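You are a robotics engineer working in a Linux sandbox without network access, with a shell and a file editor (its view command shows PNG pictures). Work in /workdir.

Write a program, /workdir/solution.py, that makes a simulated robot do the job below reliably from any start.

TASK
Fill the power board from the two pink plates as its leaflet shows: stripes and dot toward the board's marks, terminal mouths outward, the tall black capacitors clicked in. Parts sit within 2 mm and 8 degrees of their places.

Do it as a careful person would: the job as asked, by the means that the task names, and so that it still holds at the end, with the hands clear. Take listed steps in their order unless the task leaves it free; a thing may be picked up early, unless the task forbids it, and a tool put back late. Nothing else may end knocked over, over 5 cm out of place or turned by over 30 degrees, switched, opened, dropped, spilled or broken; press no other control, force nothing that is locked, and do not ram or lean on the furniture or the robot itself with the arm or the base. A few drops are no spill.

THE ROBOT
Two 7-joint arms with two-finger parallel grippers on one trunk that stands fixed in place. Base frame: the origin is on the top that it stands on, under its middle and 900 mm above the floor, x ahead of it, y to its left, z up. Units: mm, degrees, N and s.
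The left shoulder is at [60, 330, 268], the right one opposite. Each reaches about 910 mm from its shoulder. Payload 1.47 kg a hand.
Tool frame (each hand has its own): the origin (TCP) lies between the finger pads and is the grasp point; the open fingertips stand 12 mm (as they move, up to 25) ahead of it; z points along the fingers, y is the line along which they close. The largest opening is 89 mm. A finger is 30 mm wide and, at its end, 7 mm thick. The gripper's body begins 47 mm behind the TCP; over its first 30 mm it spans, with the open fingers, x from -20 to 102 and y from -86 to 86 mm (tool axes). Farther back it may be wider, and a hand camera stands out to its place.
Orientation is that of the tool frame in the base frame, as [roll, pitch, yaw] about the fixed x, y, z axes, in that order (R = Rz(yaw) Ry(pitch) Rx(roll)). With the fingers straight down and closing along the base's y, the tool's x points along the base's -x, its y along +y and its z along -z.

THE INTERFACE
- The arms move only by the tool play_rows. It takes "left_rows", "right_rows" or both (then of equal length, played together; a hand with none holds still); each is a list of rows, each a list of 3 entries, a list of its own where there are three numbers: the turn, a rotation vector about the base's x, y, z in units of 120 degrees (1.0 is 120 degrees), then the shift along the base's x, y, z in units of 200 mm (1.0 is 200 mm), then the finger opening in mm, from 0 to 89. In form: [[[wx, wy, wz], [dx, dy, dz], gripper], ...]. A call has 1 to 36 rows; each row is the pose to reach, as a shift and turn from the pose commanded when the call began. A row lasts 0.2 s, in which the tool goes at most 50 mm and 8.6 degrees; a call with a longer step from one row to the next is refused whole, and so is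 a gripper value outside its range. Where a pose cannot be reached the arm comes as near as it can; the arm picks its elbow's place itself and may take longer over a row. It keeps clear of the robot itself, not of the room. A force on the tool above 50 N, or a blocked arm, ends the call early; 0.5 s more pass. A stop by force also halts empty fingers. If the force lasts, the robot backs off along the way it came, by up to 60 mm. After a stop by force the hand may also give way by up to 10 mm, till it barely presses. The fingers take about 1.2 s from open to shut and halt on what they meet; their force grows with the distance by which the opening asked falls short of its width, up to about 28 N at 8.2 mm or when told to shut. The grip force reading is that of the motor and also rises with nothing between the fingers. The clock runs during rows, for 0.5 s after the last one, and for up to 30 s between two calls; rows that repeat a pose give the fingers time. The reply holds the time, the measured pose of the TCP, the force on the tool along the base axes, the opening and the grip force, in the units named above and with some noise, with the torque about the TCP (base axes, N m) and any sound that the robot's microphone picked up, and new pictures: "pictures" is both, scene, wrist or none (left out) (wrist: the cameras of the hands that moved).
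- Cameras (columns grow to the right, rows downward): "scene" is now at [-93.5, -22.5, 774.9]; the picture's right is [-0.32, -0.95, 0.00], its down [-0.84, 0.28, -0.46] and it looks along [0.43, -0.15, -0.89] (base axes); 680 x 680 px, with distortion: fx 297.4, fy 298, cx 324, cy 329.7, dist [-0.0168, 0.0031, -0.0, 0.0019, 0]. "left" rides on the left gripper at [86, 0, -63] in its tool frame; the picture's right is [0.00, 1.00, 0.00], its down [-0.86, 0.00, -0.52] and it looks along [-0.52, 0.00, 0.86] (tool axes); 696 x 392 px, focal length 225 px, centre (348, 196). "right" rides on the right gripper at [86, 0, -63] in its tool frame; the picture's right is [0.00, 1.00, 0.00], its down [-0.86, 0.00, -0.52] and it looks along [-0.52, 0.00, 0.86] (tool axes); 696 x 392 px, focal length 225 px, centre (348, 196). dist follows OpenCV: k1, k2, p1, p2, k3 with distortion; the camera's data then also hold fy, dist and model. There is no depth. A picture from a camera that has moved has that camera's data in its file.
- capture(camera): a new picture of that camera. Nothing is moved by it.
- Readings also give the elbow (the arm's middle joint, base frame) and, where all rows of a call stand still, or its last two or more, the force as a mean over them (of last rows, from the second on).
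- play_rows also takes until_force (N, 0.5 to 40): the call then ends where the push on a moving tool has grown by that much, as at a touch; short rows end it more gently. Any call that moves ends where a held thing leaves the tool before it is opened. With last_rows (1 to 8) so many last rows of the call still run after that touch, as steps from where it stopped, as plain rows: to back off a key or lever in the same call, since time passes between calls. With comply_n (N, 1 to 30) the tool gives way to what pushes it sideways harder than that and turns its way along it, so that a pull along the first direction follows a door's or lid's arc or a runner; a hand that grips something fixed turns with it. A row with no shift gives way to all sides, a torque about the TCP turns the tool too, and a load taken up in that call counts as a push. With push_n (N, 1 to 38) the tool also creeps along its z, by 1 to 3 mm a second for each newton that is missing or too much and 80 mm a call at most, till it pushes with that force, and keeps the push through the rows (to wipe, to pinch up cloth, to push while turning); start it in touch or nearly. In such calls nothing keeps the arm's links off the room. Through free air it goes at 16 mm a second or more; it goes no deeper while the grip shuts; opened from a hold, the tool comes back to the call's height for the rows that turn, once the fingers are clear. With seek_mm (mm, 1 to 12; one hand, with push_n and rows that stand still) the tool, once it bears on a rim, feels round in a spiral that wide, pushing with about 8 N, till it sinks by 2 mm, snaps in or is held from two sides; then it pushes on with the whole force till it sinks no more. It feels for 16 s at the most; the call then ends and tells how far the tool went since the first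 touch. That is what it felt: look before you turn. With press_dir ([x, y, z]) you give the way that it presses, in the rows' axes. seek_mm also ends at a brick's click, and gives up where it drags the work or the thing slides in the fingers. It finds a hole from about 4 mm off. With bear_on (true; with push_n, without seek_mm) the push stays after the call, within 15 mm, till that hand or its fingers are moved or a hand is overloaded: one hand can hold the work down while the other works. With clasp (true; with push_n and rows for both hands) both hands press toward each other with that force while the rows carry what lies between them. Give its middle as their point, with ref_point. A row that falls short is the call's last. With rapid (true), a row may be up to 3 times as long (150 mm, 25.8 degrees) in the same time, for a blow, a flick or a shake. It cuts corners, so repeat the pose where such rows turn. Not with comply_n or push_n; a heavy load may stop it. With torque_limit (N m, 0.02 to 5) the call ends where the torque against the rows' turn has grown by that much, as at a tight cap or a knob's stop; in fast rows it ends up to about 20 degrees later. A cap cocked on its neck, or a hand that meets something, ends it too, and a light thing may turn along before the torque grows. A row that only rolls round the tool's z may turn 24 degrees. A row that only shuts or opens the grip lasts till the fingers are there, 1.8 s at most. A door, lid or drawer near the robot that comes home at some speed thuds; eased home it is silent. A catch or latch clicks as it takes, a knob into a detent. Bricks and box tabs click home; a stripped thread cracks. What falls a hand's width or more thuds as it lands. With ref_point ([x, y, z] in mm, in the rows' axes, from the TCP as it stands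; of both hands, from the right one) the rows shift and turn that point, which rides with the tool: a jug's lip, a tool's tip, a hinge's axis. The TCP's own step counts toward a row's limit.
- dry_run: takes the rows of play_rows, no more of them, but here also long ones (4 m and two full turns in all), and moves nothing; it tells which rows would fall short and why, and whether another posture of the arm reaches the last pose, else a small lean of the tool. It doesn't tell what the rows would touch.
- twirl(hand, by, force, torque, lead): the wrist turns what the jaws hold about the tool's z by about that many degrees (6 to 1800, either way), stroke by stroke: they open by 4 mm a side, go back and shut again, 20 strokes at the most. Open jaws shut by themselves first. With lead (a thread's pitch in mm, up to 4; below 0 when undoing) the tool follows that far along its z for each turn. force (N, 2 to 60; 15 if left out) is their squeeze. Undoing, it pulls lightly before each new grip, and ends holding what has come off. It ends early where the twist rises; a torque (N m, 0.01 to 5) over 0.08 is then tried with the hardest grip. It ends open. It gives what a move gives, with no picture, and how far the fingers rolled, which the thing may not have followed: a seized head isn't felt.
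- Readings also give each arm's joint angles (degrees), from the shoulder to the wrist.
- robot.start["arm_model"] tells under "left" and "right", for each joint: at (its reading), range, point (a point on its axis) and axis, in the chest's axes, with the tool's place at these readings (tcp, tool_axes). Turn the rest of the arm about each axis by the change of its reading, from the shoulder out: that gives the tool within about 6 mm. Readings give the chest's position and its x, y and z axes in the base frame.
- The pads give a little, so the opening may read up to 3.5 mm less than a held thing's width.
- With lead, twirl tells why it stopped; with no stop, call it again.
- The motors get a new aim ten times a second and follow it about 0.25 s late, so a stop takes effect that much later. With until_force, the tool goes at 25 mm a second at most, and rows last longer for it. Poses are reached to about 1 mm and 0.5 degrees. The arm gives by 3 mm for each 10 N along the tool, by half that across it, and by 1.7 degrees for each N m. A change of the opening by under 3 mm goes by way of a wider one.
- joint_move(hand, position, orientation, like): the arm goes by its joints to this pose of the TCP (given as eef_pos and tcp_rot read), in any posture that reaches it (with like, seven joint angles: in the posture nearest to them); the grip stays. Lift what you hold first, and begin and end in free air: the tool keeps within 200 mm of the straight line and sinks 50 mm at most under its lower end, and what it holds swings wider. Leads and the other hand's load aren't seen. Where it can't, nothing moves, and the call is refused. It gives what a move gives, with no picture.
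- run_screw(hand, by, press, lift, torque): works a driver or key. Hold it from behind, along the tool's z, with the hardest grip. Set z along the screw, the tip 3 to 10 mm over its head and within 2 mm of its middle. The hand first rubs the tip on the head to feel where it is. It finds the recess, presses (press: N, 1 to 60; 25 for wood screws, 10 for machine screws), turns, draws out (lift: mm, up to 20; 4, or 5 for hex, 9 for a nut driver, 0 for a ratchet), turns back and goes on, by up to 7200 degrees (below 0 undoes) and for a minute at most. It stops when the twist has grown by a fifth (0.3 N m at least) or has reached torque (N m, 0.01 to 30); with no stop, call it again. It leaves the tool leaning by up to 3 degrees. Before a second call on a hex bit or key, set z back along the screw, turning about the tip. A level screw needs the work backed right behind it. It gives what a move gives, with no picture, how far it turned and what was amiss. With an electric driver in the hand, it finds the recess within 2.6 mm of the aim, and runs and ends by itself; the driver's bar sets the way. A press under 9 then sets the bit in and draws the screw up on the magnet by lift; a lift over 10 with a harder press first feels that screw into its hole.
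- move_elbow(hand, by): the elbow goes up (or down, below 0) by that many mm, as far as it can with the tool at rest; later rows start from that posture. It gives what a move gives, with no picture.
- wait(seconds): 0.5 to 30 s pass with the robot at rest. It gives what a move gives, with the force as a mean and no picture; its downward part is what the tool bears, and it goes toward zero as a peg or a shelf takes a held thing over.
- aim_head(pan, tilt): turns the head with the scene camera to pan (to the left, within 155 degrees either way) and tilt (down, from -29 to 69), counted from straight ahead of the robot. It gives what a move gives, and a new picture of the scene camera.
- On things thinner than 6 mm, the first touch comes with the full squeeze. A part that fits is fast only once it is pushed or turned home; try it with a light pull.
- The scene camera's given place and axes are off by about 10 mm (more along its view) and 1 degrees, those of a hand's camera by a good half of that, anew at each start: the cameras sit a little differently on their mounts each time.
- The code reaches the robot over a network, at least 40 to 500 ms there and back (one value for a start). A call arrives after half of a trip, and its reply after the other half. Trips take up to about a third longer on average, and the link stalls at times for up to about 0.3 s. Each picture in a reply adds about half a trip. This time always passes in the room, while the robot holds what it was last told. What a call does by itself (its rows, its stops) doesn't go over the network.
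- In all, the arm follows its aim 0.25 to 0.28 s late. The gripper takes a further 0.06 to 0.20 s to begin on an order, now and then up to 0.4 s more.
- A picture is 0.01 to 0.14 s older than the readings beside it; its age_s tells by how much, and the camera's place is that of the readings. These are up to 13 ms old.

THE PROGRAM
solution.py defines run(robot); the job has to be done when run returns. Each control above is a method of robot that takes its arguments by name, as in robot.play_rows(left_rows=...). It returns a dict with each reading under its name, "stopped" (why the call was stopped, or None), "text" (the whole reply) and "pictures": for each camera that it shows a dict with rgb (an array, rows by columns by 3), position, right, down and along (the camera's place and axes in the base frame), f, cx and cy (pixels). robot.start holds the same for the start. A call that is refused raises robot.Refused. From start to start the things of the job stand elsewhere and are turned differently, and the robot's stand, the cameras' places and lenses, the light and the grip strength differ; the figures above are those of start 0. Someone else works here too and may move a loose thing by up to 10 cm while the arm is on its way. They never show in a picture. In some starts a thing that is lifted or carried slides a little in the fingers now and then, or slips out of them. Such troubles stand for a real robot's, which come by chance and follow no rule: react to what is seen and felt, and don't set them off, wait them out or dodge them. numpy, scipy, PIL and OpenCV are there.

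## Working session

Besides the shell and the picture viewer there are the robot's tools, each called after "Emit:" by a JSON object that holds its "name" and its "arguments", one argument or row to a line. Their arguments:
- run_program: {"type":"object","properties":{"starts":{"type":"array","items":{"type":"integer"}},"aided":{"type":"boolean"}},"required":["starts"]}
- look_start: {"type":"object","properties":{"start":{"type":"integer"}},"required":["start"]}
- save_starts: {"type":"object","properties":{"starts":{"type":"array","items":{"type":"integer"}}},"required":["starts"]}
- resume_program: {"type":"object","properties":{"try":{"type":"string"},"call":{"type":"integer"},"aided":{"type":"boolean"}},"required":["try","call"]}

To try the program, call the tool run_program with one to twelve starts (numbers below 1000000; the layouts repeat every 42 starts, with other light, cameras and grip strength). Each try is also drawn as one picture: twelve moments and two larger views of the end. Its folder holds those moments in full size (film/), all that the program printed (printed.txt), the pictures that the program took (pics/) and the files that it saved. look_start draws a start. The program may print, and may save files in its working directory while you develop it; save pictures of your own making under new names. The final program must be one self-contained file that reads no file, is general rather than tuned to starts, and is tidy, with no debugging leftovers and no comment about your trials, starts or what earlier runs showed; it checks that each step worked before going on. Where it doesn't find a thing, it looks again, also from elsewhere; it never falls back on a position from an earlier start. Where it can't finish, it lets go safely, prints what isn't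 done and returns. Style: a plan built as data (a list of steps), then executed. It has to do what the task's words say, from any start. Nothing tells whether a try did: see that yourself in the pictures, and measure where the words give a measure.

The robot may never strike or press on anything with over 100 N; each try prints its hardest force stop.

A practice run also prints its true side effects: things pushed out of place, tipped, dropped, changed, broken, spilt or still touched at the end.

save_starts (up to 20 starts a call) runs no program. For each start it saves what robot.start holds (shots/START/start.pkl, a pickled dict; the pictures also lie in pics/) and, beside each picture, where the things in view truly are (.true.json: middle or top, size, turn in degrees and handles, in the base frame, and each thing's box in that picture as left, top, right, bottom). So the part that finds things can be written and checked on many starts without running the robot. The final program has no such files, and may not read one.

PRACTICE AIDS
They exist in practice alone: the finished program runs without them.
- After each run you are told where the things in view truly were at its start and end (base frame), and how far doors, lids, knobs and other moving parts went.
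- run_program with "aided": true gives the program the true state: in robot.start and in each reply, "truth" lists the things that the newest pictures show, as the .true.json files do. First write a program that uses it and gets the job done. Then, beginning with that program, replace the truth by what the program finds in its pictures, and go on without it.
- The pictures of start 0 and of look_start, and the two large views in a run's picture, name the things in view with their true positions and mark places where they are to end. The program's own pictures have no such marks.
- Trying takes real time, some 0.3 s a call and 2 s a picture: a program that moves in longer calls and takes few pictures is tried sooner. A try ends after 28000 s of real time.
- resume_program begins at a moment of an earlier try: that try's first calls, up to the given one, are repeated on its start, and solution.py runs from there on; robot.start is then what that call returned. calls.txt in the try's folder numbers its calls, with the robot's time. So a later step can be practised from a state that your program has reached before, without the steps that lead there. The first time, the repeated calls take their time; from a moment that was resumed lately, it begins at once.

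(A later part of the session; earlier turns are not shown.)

```bash
cd /workdir && ls && wc -l src/*.py
```

```text
build.py
cal008.pkl
cams009.pkl
ctx.py
dbg.py
dev.py
drops.py
ed.py
exp1.py
exp10.py
exp2.py
exp3.py
exp4.py
exp5.py
exp6.py
exp7.py
exp8.py
exp9.py
geo.py
kin.py
layouts.py
lib0.py
lib1.py
montage.py
pics
prep011.pkl
prep011.py
rec.pkl
refs.py
runs
scn.py
seeks.py
shots
solution.py
src
src_old
start0
summ.py
t_a.py
t_all.py
t_b.py
t_cal.py
t_cal2.py
t_chain.py
t_col.py
t_dims.py
t_find.py
t_flip.py
t_map.py
t_neg.py
t_ov.py
t_plan.py
t_probe.py
t_probe2.py
t_probe3.py
t_rec.py
t_route.py
t_route2.py
t_sim.py
t_stand.py
tl.py
v
   104 src/a_head.py
   299 src/b_kin.py
   128 src/c_view.py
   222 src/d_parts.py
    95 src/e_board.py
   101 src/f_fit.py
   188 src/f_look.py
   144 src/f_search.py
   128 src/g_arm.py
   170 src/h_hold.py
   274 src/i_bench.py
   124 src/i_stock.py
   225 src/j_carry.py
   209 src/k_plan.py
  2411 total
```

```bash
cd /workdir && cat src/j_carry.py
```

```text
# ---------------------------------------------------------------- carrying a part

# How far a part may be from where it is thought to sit in the fingers: across them, along their closing, and upward.
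GRIPPED = np.array([2, 1, 0.05, 0.1, 0.1, 3])
CARRIED = np.array([0.5, 0.5, 0.05, 0.3, 0.6, 1.5])
SLID = np.array([0.15, 0.3, 4, 0.3, 1.2, 1.5])


class Carry:
    """One move of a part: the hand takes it, brings it over its target, lowers it and lets go."""

    def __init__(self, bench, part, move):
        self.bench, self.part, self.kind, self.hold = bench, part, part.kind, move.hold
        self.aim_at(move.target)
        self.arm = bench.use(move.hand)
        self.held, self.slant, self.share = invert(move.hold.tool), False, 0.0
        self.just_checked = bench.checked

    def run(self):
        self.bench.checked = False
        try:
            self.take()
            self.deliver()
        except Trouble:
            self.give_up()
            raise

    def aim_at(self, pose):
        self.place = self.bench.place_of(self.kind, pose)
        self.goal = compose(invert(self.bench.board), pose) if self.place else pose

    @property
    def target(self):
        return compose(self.bench.board, self.goal) if self.place else self.goal

    def tool_for(self, pose):
        return compose(pose, invert(self.held))

    def height(self):
        """Of the held part over its target."""
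        return compose(self.arm.pose, self.held)[0][2] - self.target[0][2]

    def is_holding(self):
        return self.arm.load is not None and abs(self.arm.opening - self.hold.width) < 3

    def low_height(self, pose):
        return carrying_height(to_world(pose, self.kind.hull), self.bench.skyline(self.part))

    @contextmanager
    def trying(self, pose):
        """If what is done within fails, this hand is not to come to a part at that pose in the same way again."""
        try:
            yield
        except Trouble:
            if self.arm.load is None or self.is_holding():
                self.bench.barred.append((self.arm.hand, compose(pose, self.hold.tool)))
            raise

    def hover_over(self, pose):
        """Go to where a free way down begins that brings the hand to the part at that pose."""
        loaded = self.arm.load is not None
        ways = ways_to(self.arm.hand, self.tool_for(pose), self.hold.opening, to_world(self.held, self.kind.hull),
                       self.bench.room(self.part), self.arm.joints, loaded, self.low_height(pose) if loaded else HOVER,
                       strict=False)
        with self.trying(pose):
            way = next(ways, None)
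            if way is None:
                raise NoWay(f"there is no room for the hand at the {self.kind.name}")
            self.slant = way.slant
            self.arm.travel(chain([way.joints], (other.joints for other in ways if other.slant == way.slant)),
                            self.bench.skyline(self.part) if loaded else BENCH_TOP)

    def lift(self, height):
        start = self.arm.aim
        self.arm.glide(shifted(start, Z * PINS_FREE), step=4)
        self.arm.glide(shifted(start, lift_offset(start[1], height, self.slant)), step=15)

    def measure_held(self, view, doubt=CARRIED):
        """See how the part sits in the fingers; it is taken to have slid only if it does not fit as it was."""
        if not self.is_holding():
            raise Trouble(f"the {self.kind.name} is not between the fingers")
        closing = view.tool[1][:, 1]
        across = np.cross(closing, Z) / length(np.cross(closing, Z))
        part, axes = Part(self.kind, compose(view.tool, self.held)), np.c_[across, closing, np.cross(across, closing)]
        firm = np.r_[np.ones(5), 1 if self.hold.rough or self.kind.round else 0.1]     # flat faces lie flat on the fingers
        pose, share = fit_part([view], part, doubt * firm, self.bench.others(self.part), axes)
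        if doubt is CARRIED and (length(pose[0] - part.pose[0]) > 1.5 or share < self.share - 0.12):
            slid = fit_part([view], part, SLID * firm, self.bench.others(self.part), axes)
            pose, share = slid if slid[1] > share - 0.03 else (pose, share)
        if share < self.share - 0.4:
            raise Trouble(f"the {self.kind.name} has turned in the fingers")
        if share > 0.45:
            self.held, self.share = compose(invert(view.tool), pose), share
            self.arm.load = to_world(self.held, self.kind.hull)

    def find_from_above(self, view):
        """Whether the part shows where it is thought to be; if its edges are clear, they give its pose."""
        others = self.bench.others(self.part)
        pose, share = fit_part([view], self.part, STANDING, others, np.eye(3))
        if length(pose[0] - self.part.pose[0]) > (4 if share > 0.6 else 8):
            return False
        shown = is_shown([view], Part(self.kind, pose), share, others)
        if shown and share > 0.6:
            self.part.pose = pose
        return shown

    def take(self):
        arm, part = self.arm, self.part
        arm.move(grip=self.hold.opening)
        self.hover_over(part.pose)
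        if not self.find_from_above(arm.look()):
            raise Trouble(f"the {self.kind.name} is not where it was")
        tool = self.tool_for(part.pose)
        with self.trying(part.pose):
            arm.glide(shifted(tool, Z * PINS_FREE), step=12, until_force=10)
            arm.glide(tool, step=4, until_force=10)
            arm.move(grip=0, rest=2)
            if self.hold.rough and arm.opening > self.hold.width / 3:
                self.hold = replace(self.hold, width=arm.opening)
            if abs(arm.opening - self.hold.width) > 3:
                arm.move(grip=self.hold.opening, rest=1)
                raise Trouble(f"the fingers did not get hold of the {self.kind.name}")
        part.place, self.held = None, compose(invert(arm.pose), part.pose)
        arm.load = to_world(self.held, self.kind.hull)
        self.measure_held(arm.look(), GRIPPED)
        self.lift(self.low_height(part.pose))
        self.measure_held(arm.look())

    def line_up(self, height, twist=0.0):
        """Bring the part to that height right over its target, by a new picture of both."""
        view = self.arm.look()
        self.measure_held(view)
        if self.place and not self.bench.follow_board(view) and self.height() > 20 and not self.just_checked:
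            raise Trouble("the board is not where it was")
        self.arm.glide(shifted(self.tool_for(turned(self.target, twist)), Z * height), step=12, until_force=10)

    def press(self):
        self.arm.move(shifted(self.arm.aim, -Z * (self.height() + 4)), step=1.5, until_force=6)

    def push_in(self):
        """Lower the pins to their holes and feel for them; gives whether they went in."""
        arm = self.arm
        arm.sounds.clear()
        self.press()
        if self.is_holding() and 1.5 < self.height() < PIN_LENGTH - 1:
            self.press()
        if self.is_holding() and self.height() > 3.2:
            arm.move(rest=3, push_n=12, seek_mm=4, press_dir=[0, 0, -1])
            arm.relax()
        if self.is_holding() and self.height() < 4.5 and self.awaits_click():
            arm.move(rest=8, push_n=25, press_dir=[0, 0, -1])
            arm.relax()
        return self.is_holding() and self.height() < 3.2 and (not self.awaits_click() or self.is_fast())

    def awaits_click(self):
        catches = [sound for sound in self.arm.sounds if sound in ("snap", "pop")]
        return self.kind.clicks and self.place is not None and catches[-1:] != ["snap"]

    def is_fast(self):
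        """Whether the part stays where it is against a light pull."""
        start = self.arm.aim
        stopped = self.arm.move(shifted(start, Z * 4), step=0.7, until_force=2.5)
        fast = bool(stopped) and self.arm.force[2] < -1.5
        self.arm.move(start, step=2, until_force=6)
        return fast

    def insert(self):
        for twist in (0, 0, 7, -7, 14, -14) if self.kind.round else (0, 0, 2, -2):
            self.line_up(PIN_LENGTH + 2.2, twist)
            if self.push_in():
                return
            self.arm.glide(shifted(self.arm.aim, Z * (PINS_FREE + 3 - self.height())), step=4)
        raise Trouble(f"the {self.kind.name} does not go into its holes")

    def deliver(self):
        self.hover_over(self.target)
        self.line_up(PINS_FREE)
        with self.trying(self.target):
            if self.bench.is_in_holes(self.target):
                self.insert()
            else:
                self.put_down(PINS_FREE + 6)
        self.let_go()

    def put_down(self, depth):
        self.arm.move(shifted(self.arm.aim, -Z * depth), step=max(1.5, depth / 30), until_force=4)

    def let_go(self):
        """Open, draw back, and see how the part has been left."""
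        arm, bench, part = self.arm, self.bench, self.part
        drag = (compose(arm.pose, self.held)[0] - self.target[0]) * (1, 1, 0)
        arm.move(grip=self.hold.opening, rest=1)
        arm.load, part.pose = None, self.target
        bench.forget(part)
        self.lift(HOVER)
        if self.place and part.sure:
            view = arm.look()
            if not bench.follow_board(view):
                bench.follow_board(view, shifted(bench.board, drag))
            part.pose = self.target
            if self.find_from_above(view):
                part.place = bench.place_of(self.kind, part.pose)
                bench.note(part)
                return
        if not examine(bench, self.kind, bench.on_floor(to_world(self.target, self.kind.middle)), [self.target]):
            raise Trouble(f"the {self.kind.name} did not stay as it was put")

    def give_up(self):
        """Leave nothing in the hand: bring the part back, or else set it down where it is."""
        arm = self.arm
        if self.is_holding():
            with suppress(Trouble):
                arm.rise(self.low_height(self.part.pose) + 20)
                self.aim_at(self.part.pose)
                self.deliver()
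        if arm.load is not None:
            self.part.pose = compose(arm.pose, self.held)
            self.bench.forget(self.part)
            if arm.opening > 4:
                arm.relax()
                self.put_down(to_world(arm.pose, hand_points(arm.opening))[:, 2].min() - 1)
                arm.move(grip=min(arm.opening + 10, WIDE_OPEN), rest=2)
            arm.load = None
```

```bash
cd /workdir && cat src/a_head.py src/g_arm.py src/k_plan.py
```

```text
"""Fill the power board from the two pink plates in the order of its leaflet.

Lengths are in mm, angles in degrees, forces in N. A pose is a pair (position, rotation matrix).
"""
from collections import Counter
from contextlib import contextmanager, suppress
from copy import copy
from dataclasses import dataclass, field, replace
from functools import cached_property, lru_cache
from heapq import heappop, heappush
from itertools import chain, islice, product

import cv2
import numpy as np
from scipy.ndimage import distance_transform_edt
from scipy.optimize import least_squares
from scipy.spatial.transform import Rotation

X, Y, Z = np.eye(3)
BASE = np.zeros(3), np.eye(3)


class Trouble(Exception):
    """A step did not work."""


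class NoWay(Trouble):
    """An arm cannot get where it should, and has not tried."""


# ---------------------------------------------------------------- geometry

def rot_z(angle):
    c, s = np.cos(np.radians(angle)), np.sin(np.radians(angle))
    return np.array([[c, -s, 0], [s, c, 0], [0, 0, 1]])


def rot_y(angle):
    c, s = np.cos(np.radians(angle)), np.sin(np.radians(angle))
    return np.array([[c, 0, s], [0, 1, 0], [-s, 0, c]])


def rot_vec(vector):
    return cv2.Rodrigues(np.radians(np.asarray(vector, float)))[0]


def turn_between(first, second):
    """The rotation vector that takes the first orientation to the second."""
    return Rotation.from_matrix(second @ first.T).as_rotvec(degrees=True)


def angle_between(first, second):
    return length(turn_between(first, second))


def wrap(angle):
    return (np.asarray(angle) + 180) % 360 - 180


def yaw_of(rotation):
    return np.degrees(np.arctan2(rotation[1, 0], rotation[0, 0]))


def compose(outer, inner):
    return outer[0] + outer[1] @ inner[0], outer[1] @ inner[1]


def invert(pose):
    return -pose[1].T @ pose[0], pose[1].T


def shifted(pose, shift):
    return pose[0] + shift, pose[1]


def turned(pose, angle):
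    return pose[0], pose[1] @ rot_z(angle)


def to_world(pose, points):
    return np.asarray(points) @ pose[1].T + pose[0]


def to_local(pose, points):
    return (np.asarray(points) - pose[0]) @ pose[1]


def flat_pose(x, y, z, yaw):
    return np.array([x, y, z], float), rot_z(yaw)


def is_level(pose):
    return pose[1][2, 2] > 0.995


def pointing_down(heading, lean=0.0):
    """Tool orientation whose camera looks toward `heading`; lean > 0 lowers the camera's side."""
    return rot_z(heading) @ rot_y(-lean) @ np.diag([-1.0, 1.0, -1.0])


def length(vector):
    return float(np.linalg.norm(vector))


# ---------------------------------------------------------------- moving an arm

WIDE_OPEN = 88.0
PINS_FREE = 11.0


def lift_offset(rotation, height, slant):
    """Straight up till the pins are free, and from there on either so or, with `slant`, back along the fingers."""
    return Z * height + slant * max(0, height - PINS_FREE) * rotation[:, 2] / min(rotation[2, 2], -0.6) * (1, 1, 0)


class Arm:
    """One arm: its latest readings, the pose last commanded, and its camera."""

    def __init__(self, robot, hand, furniture):
        self.robot, self.hand, self.furniture, self.camera = robot, hand, furniture, Camera()
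        self.read(robot.start)
        self.aim, self.grip = self.pose, WIDE_OPEN
        self.load, self.sounds = None, []

    def call(self, control, **arguments):
        try:
            reply = getattr(self.robot, control)(**arguments)
        except self.robot.Refused as refusal:
            raise NoWay(f"the {self.hand} arm refused ({refusal})") from refusal
        self.sounds += (reply.get("heard") or "").replace(",", " ").split()
        return reply

    def read(self, reply):
        def value(name):
            return np.array(reply[f"{self.hand}_{name}"], float)

        self.reply = reply
        self.pose = value("eef_pos"), Rotation.from_euler("xyz", value("tcp_rot"), degrees=True).as_matrix()
        self.joints, self.opening = value("joint angles"), float(value("grip_width"))
        self.force = value("wrist_force")

    def rows_to(self, pose, grip, step):
        shift, turn = pose[0] - self.aim[0], turn_between(self.aim[1], pose[1])
        count = int(np.clip(np.ceil(max(length(shift) / step, length(turn) / 6)), 1, 30))
        return [[(turn * k / count / 120).tolist(), (shift * k / count / 200).tolist(), float(grip)]
                for k in range(1, count + 1)]

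    def move(self, pose=None, grip=None, step=20.0, rest=0, **options):
        """Go straight to the pose, `step` mm a row, and rest there for some rows; gives why it stopped, or None."""
        pose, self.grip = self.aim if pose is None else pose, self.grip if grip is None else grip
        rows = self.rows_to(pose, self.grip, step)
        self.read(self.call("play_rows", **{f"{self.hand}_rows": rows + rows[-1:] * rest}, **options))
        stopped, way = self.reply["stopped"], pose[0] - self.aim[0]
        if stopped and "row's line" in stopped and length(way) > 0.01:
            self.aim = self.aim[0] + way * ((self.pose[0] - self.aim[0]) @ way) / (way @ way), pose[1]
        elif stopped or "measured one" in self.reply["text"]:
            self.aim = self.pose
        else:
            self.aim = pose
        return stopped

    def glide(self, pose, **options):
        """A straight move through free air that has to arrive."""
        stopped = self.move(pose, **options)
        if stopped or length(self.pose[0] - pose[0]) > 6:
            raise Trouble(f"the {self.hand} arm did not arrive ({stopped or 'it fell short'})")

    def swing(self, pose, joints):
        angles = Rotation.from_matrix(pose[1]).as_euler("xyz", degrees=True)
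        self.read(self.call("joint_move", hand=self.hand, position=pose[0].tolist(), orientation=angles.tolist(),
                            like=joints.tolist()))
        self.aim = self.pose if self.reply["stopped"] else pose
        return self.reply["stopped"]

    def relax(self):
        """Make the pose that the tool has the commanded one."""
        try:
            self.swing(self.pose, self.joints)
        except NoWay:
            self.aim = self.pose

    def rise(self, level=TALLEST_THING + 10):
        """Back away till hand and load are over that level: upward, and along the fingers if furniture is in the way."""
        self.relax()
        start, points = self.aim, to_world(self.aim, hand_points(self.opening, self.load))
        height = level - points[:, 2].min()
        if height > 0:
            ends = [lift_offset(start[1], height, slant) for slant in (False, True)]
            self.move(shifted(start, Z * min(height, PINS_FREE)), step=4)
            end = max(ends, key=lambda shift: gap(self.furniture, points + shift))
            self.move(shifted(start, end), step=12)

    def course(self, blocks):
        return Course(self.hand, self.opening, self.load, self.furniture, blocks)

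    def pass_between(self, start, goal):
        """A move by the joints; if that is refused it is halved, and a short piece is made as a straight move."""
        pose = tool_pose(self.hand, goal)
        try:
            if self.swing(pose, goal):
                raise Trouble(f"the {self.hand} arm was stopped on its way ({self.reply['stopped']})")
        except NoWay:
            if np.abs(goal - start).max() < 20:
                self.glide(pose)
            else:
                self.pass_between(start, (start + goal) / 2)
                self.pass_between((start + goal) / 2, goal)

    def travel(self, choices, blocks=BENCH_TOP):
        """Go to one of the postures by the joints, on a way that is clear of the furniture and the blocks."""
        stops = self.course(blocks).route(self.joints, choices)
        if stops is None:
            raise NoWay(f"the {self.hand} arm has no free way")
        for stop in stops:
            for joints in split_leg(self.hand, self.joints, stop):
                self.pass_between(self.joints, joints)

    def go_to(self, pose):
        course = self.course(BENCH_TOP)
        self.travel(joints for joints in postures(self.hand, pose, self.joints) if course.leeway(joints) > 2)

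    def look(self):
        picture = self.call("capture", camera=self.hand)["pictures"][self.hand]
        return View(picture, self.pose, self.opening, self.camera)

    def look_at(self, target, distance, heading, lean):
        """Take a picture with the target in the middle of it."""
        rotation = pointing_down(heading, lean)
        self.go_to((target - rotation @ (CAMERA_MOUNT[0] + CAMERA_MOUNT[1][:, 2] * distance), rotation))
        return self.look()


# ---------------------------------------------------------------- choosing the next move

MOST_MOVES = 7
STAGE_YAWS = range(0, 360, 20)


def clear_spots(bench, part, on_board=True):
    """Spots on the table, the plates or the board with room round them, where a part can be put down and taken anew."""
    room = bench.room(part)
    spots = bench.on_floor(grid(130, 330, 10).reshape(-1, 3) + HANDIEST_SPOT)
    rims = [abs(box_distance(to_local(floor.pose, spots), (*floor.ranges[:2], (-999, 999)))) for floor in room.floors[1:]]
    bases = [rod_distance(spots, top * (1, 1, 0), top, 110) for top in SHOULDER.values()]
    space = np.min([distance_from(room.furniture + room.things, spots + Z * 5), *rims, *bases], axis=0)
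    space -= length(np.ptp(part.kind.hull, axis=0)) / 2
    usable = (space > 8) & (on_board | (spots[:, 2] < PLATE_HEIGHT + 2))
    merit = np.minimum(space, 35) - np.linalg.norm(spots - HANDIEST_SPOT, axis=1) / 8
    chosen = []
    for spot in spots[usable][np.argsort(-merit[usable])]:
        if len(chosen) < 8 and all(length(spot - other) > 55 for other in chosen):
            chosen.append(spot)
    return chosen


def stages(bench, part, on_board=True):
    """Where a part can be left on its way and has not been yet, as lists of poses with the same side on top."""
    kind, up = part.kind, part.pose[1][2]
    turns = [turn for turn in (0, 180, 90, 270) if all(np.linalg.norm(kind.tips - tip, axis=1).min() < 0.1
                                                       for tip in kind.tips @ rot_z(turn).T)]
    ups = [side for side in rest_ups(kind) if side[2] > -0.5 or not (kind.round or kind is CHOKE)]
    if kind.round and abs(up[2]) < 0.7:
        ups = [rot_z(np.degrees(np.arctan2(up[1], up[0]))) @ side for side in ups]
    spots = clear_spots(bench, part, on_board)
    stops = [[turned(hole, turn) for turn in turns] for hole in bench.free_holes(kind)
             if on_board or hole[0][2] < PLATE_HEIGHT + 2]
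    stops += [[rest_pose(kind, side, spot, yaw) for spot, yaw in product(spots, STAGE_YAWS)]
              for side in sorted(ups, key=lambda side: -2 * side[2] - side @ up)]
    return [poses for stop in stops if (poses := unlike(stop, bench.staged + [part.pose]))]


def unlike(poses, others):
    return [pose for pose in poses
            if all(length(pose[0] - other[0]) > 25 or angle_between(pose[1], other[1]) > 30 for other in others)]


def tipped(kind, pose, up):
    """A pose at rest tipped a little toward that direction being on top; let go, the part settles by itself."""
    rotation = pose[1] @ rot_vec(14 * np.cross(up, pose[1][2]))
    place = about_middle(kind, pose, rotation)[0]
    return place + Z * (to_world(pose, kind.hull)[:, 2].min() - to_world((place, rotation), kind.hull)[:, 2].min()), rotation


def staging_move(bench, part, starts, targets):
    """A move of a part from one of the starts to one of the targets; what is laid down is not turned all the way."""
    if targets[0][1][2, 2] < 0.9:
        targets = [tipped(part.kind, target, starts[0][1][2]) for target in targets]
    return best_move(part.kind, starts, targets, bench.room(part), bench.hands_for(starts[0][0]))


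def good_starts(bench, part, stop, goals):
    """A few poses of a stop from which one move leads to any of the goals."""
    for goal in goals:
        poses = stop
        for _ in range(3):
            move = poses and staging_move(bench, part, poses, goal)
            if not move:
                break
            yield move.start
            poses = unlike(poses, [move.start])


def moves_toward(bench, part, seats):
    """Moves that bring a part to one of the seats, and then such that leave one more move to do, two more, and so on."""
    yield staging_move(bench, part, [part.pose], seats)
    goals, stops = [seats], stages(bench, part)
    while goals:
        nearer, farther = [], []
        for stop in stops:
            start = None
            for start in good_starts(bench, part, stop, goals):
                yield staging_move(bench, part, [part.pose], [start])
            (nearer if start else farther).append(stop)
        turned_over = [stop for stop in nearer if stop[0][1][2] @ part.pose[1][2] < 0.95]
        yield from (staging_move(bench, part, [part.pose], stop) for stop in turned_over)
        goals, stops = nearer, farther


def rough_move(bench, part):
    """A move to a clear spot with the fingers across the part in any direction that they have room for, or None."""
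    points = to_world(part.pose, np.vstack([part.kind.tips] + [solid.corners for solid in part.solids]))
    body, moves = to_world(part.pose, part.kind.hull), []
    targets = [flat_pose(*spot, yaw) for spot in clear_spots(bench, part) for yaw in STAGE_YAWS[::3]]
    for yaw in range(0, 180, 15):
        low, high = (end(points @ rot_z(yaw), axis=0) for end in (np.min, np.max))
        frame = flat_pose(*rot_z(yaw) @ np.r_[(low + high)[:2] / 2, low[2]], yaw)
        along, width, height = high - low
        lump = Lump(to_local(frame, body), {90: Span(width, along / 4, 0.2 * height, 0.8 * height)})
        move = targets and best_move(lump, [frame], targets, bench.room(part), bench.hands_for(frame[0]))
        if move:
            inner = compose(invert(frame), part.pose)
            hold = replace(move.hold, tool=compose(invert(inner), move.hold.tool), rough=True)
            moves.append(Move(move.hand, hold, part.pose, compose(move.target, inner), move.cost + width / 2))
    return min(moves, key=lambda move: move.cost, default=None)


def move_aside(bench, part):
    """A move that takes a part out of the way, or None."""
    moves = (staging_move(bench, part, [part.pose], stop) for stop in stages(bench, part, on_board=False))
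    return next(filter(None, moves), None) or rough_move(bench, part)


def hindrance(bench, part, pose):
    """A part nearby that leaves the hand no room at a part with that pose, or None."""
    near = sorted(bench.others(part), key=lambda other: block_of(other).distance(to_world(pose, part.kind.hull)).min())
    for count in range(min(len(near), 5) + 1):
        if best_move(part.kind, [pose], [pose], bench.room(part, *near[:count]), bench.hands_for(pose[0])):
            return near[count - 1] if count else None
    return None


def next_move(bench, kind, place):
    """A part and its move that bring the filling of a place nearer; parts that have fallen come first."""
    parts = sorted((part for part in bench.parts if part.kind is kind and not part.place),
                   key=lambda part: bench.is_in_holes(part.pose))
    if not parts:
        raise Trouble(f"no {kind.name} was found")
    seats = bench.seats(kind, place)

    def choices():
        blocker = hindrance(bench, parts[0], seats[0])
        yield blocker, blocker and move_aside(bench, blocker)
        for part in parts:
            if kind.clicks and not part.sure:
                for hole in bench.free_holes(kind):
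                    yield part, staging_move(bench, part, [part.pose], [hole, turned(hole, 180)])
            if best_move(kind, [part.pose], [part.pose], bench.room(part), bench.hands_for(part.pose[0])):
                yield from ((part, move) for move in moves_toward(bench, part, seats))
        for part in parts:
            blocker = hindrance(bench, part, part.pose)
            yield blocker, blocker and move_aside(bench, blocker)
            yield part, rough_move(bench, part)

    for part, move in choices():
        if move:
            return part, move
    bench.barred, bench.staged = [], []
    raise Trouble(f"no way was found to bring the {kind.name} to its place")


def set_part(bench, kind, place):
    for _ in range(MOST_MOVES):
        part, move = next_move(bench, kind, place)
        Carry(bench, part, move).run()
        if bench.is_set(place):
            bench.staged.clear()
            return
        if not bench.is_in_holes(move.target):
            bench.staged.append(move.target)
    raise Trouble(f"the {kind.name} did not get to its place")


# ---------------------------------------------------------------- the plan

@dataclass(eq=False)
class Step:
    """An action on the bench. Without a check it is done once it has gone well, and later steps depend on it."""
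    name: str
    action: callable
    check: callable = None
    tries: int = 3


def setting(kind, place):
    return Step(f"set the {kind.name} at {place}", lambda bench: set_part(bench, kind, place),
                lambda bench: bench.is_set(place), tries=6)


PLAN = [
    Step("bring the arms to their starting places", Bench.clear_start),
    Step("find the board, the plates and the furniture", Bench.look_round),
    Step("find the parts in the right plate", lambda bench: bench.survey("right")),
    Step("find the parts in the left plate", lambda bench: bench.survey("left")),
    Step("keep pictures of the bench", Bench.remember),
    Step("take stock after a trouble", take_stock, lambda bench: not bench.in_doubt, tries=8),
    *(setting(kind, place) for kind in KINDS for place in kind.places),
    Step("check the filled board", take_stock, lambda bench: bench.checked),
    Step("take the hands away", Bench.park, lambda bench: bench.working is None),
]


def run(robot):
    """Always do the first step of the plan that is not done, so that what comes undone is made good in order."""
    bench, done, failures = Bench(robot), set(), Counter()

    def undone():
        return [step for step in PLAN if not (step.check(bench) if step.check else step in done)]

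    while step := next((step for step in undone() if failures[step] < step.tries or not step.check), None):
        if failures[step] == step.tries or bench.is_late():
            break
        try:
            step.action(bench)
            done.add(step)
        except Trouble as trouble:
            print(f"Trouble in '{step.name}': {trouble}")
            failures[step] += 1
            bench.back_off(trouble)
    with suppress(Trouble):
        bench.park()
    print("\n".join(f"Not done: {step.name}" for step in undone()) or "The board is filled.")
```

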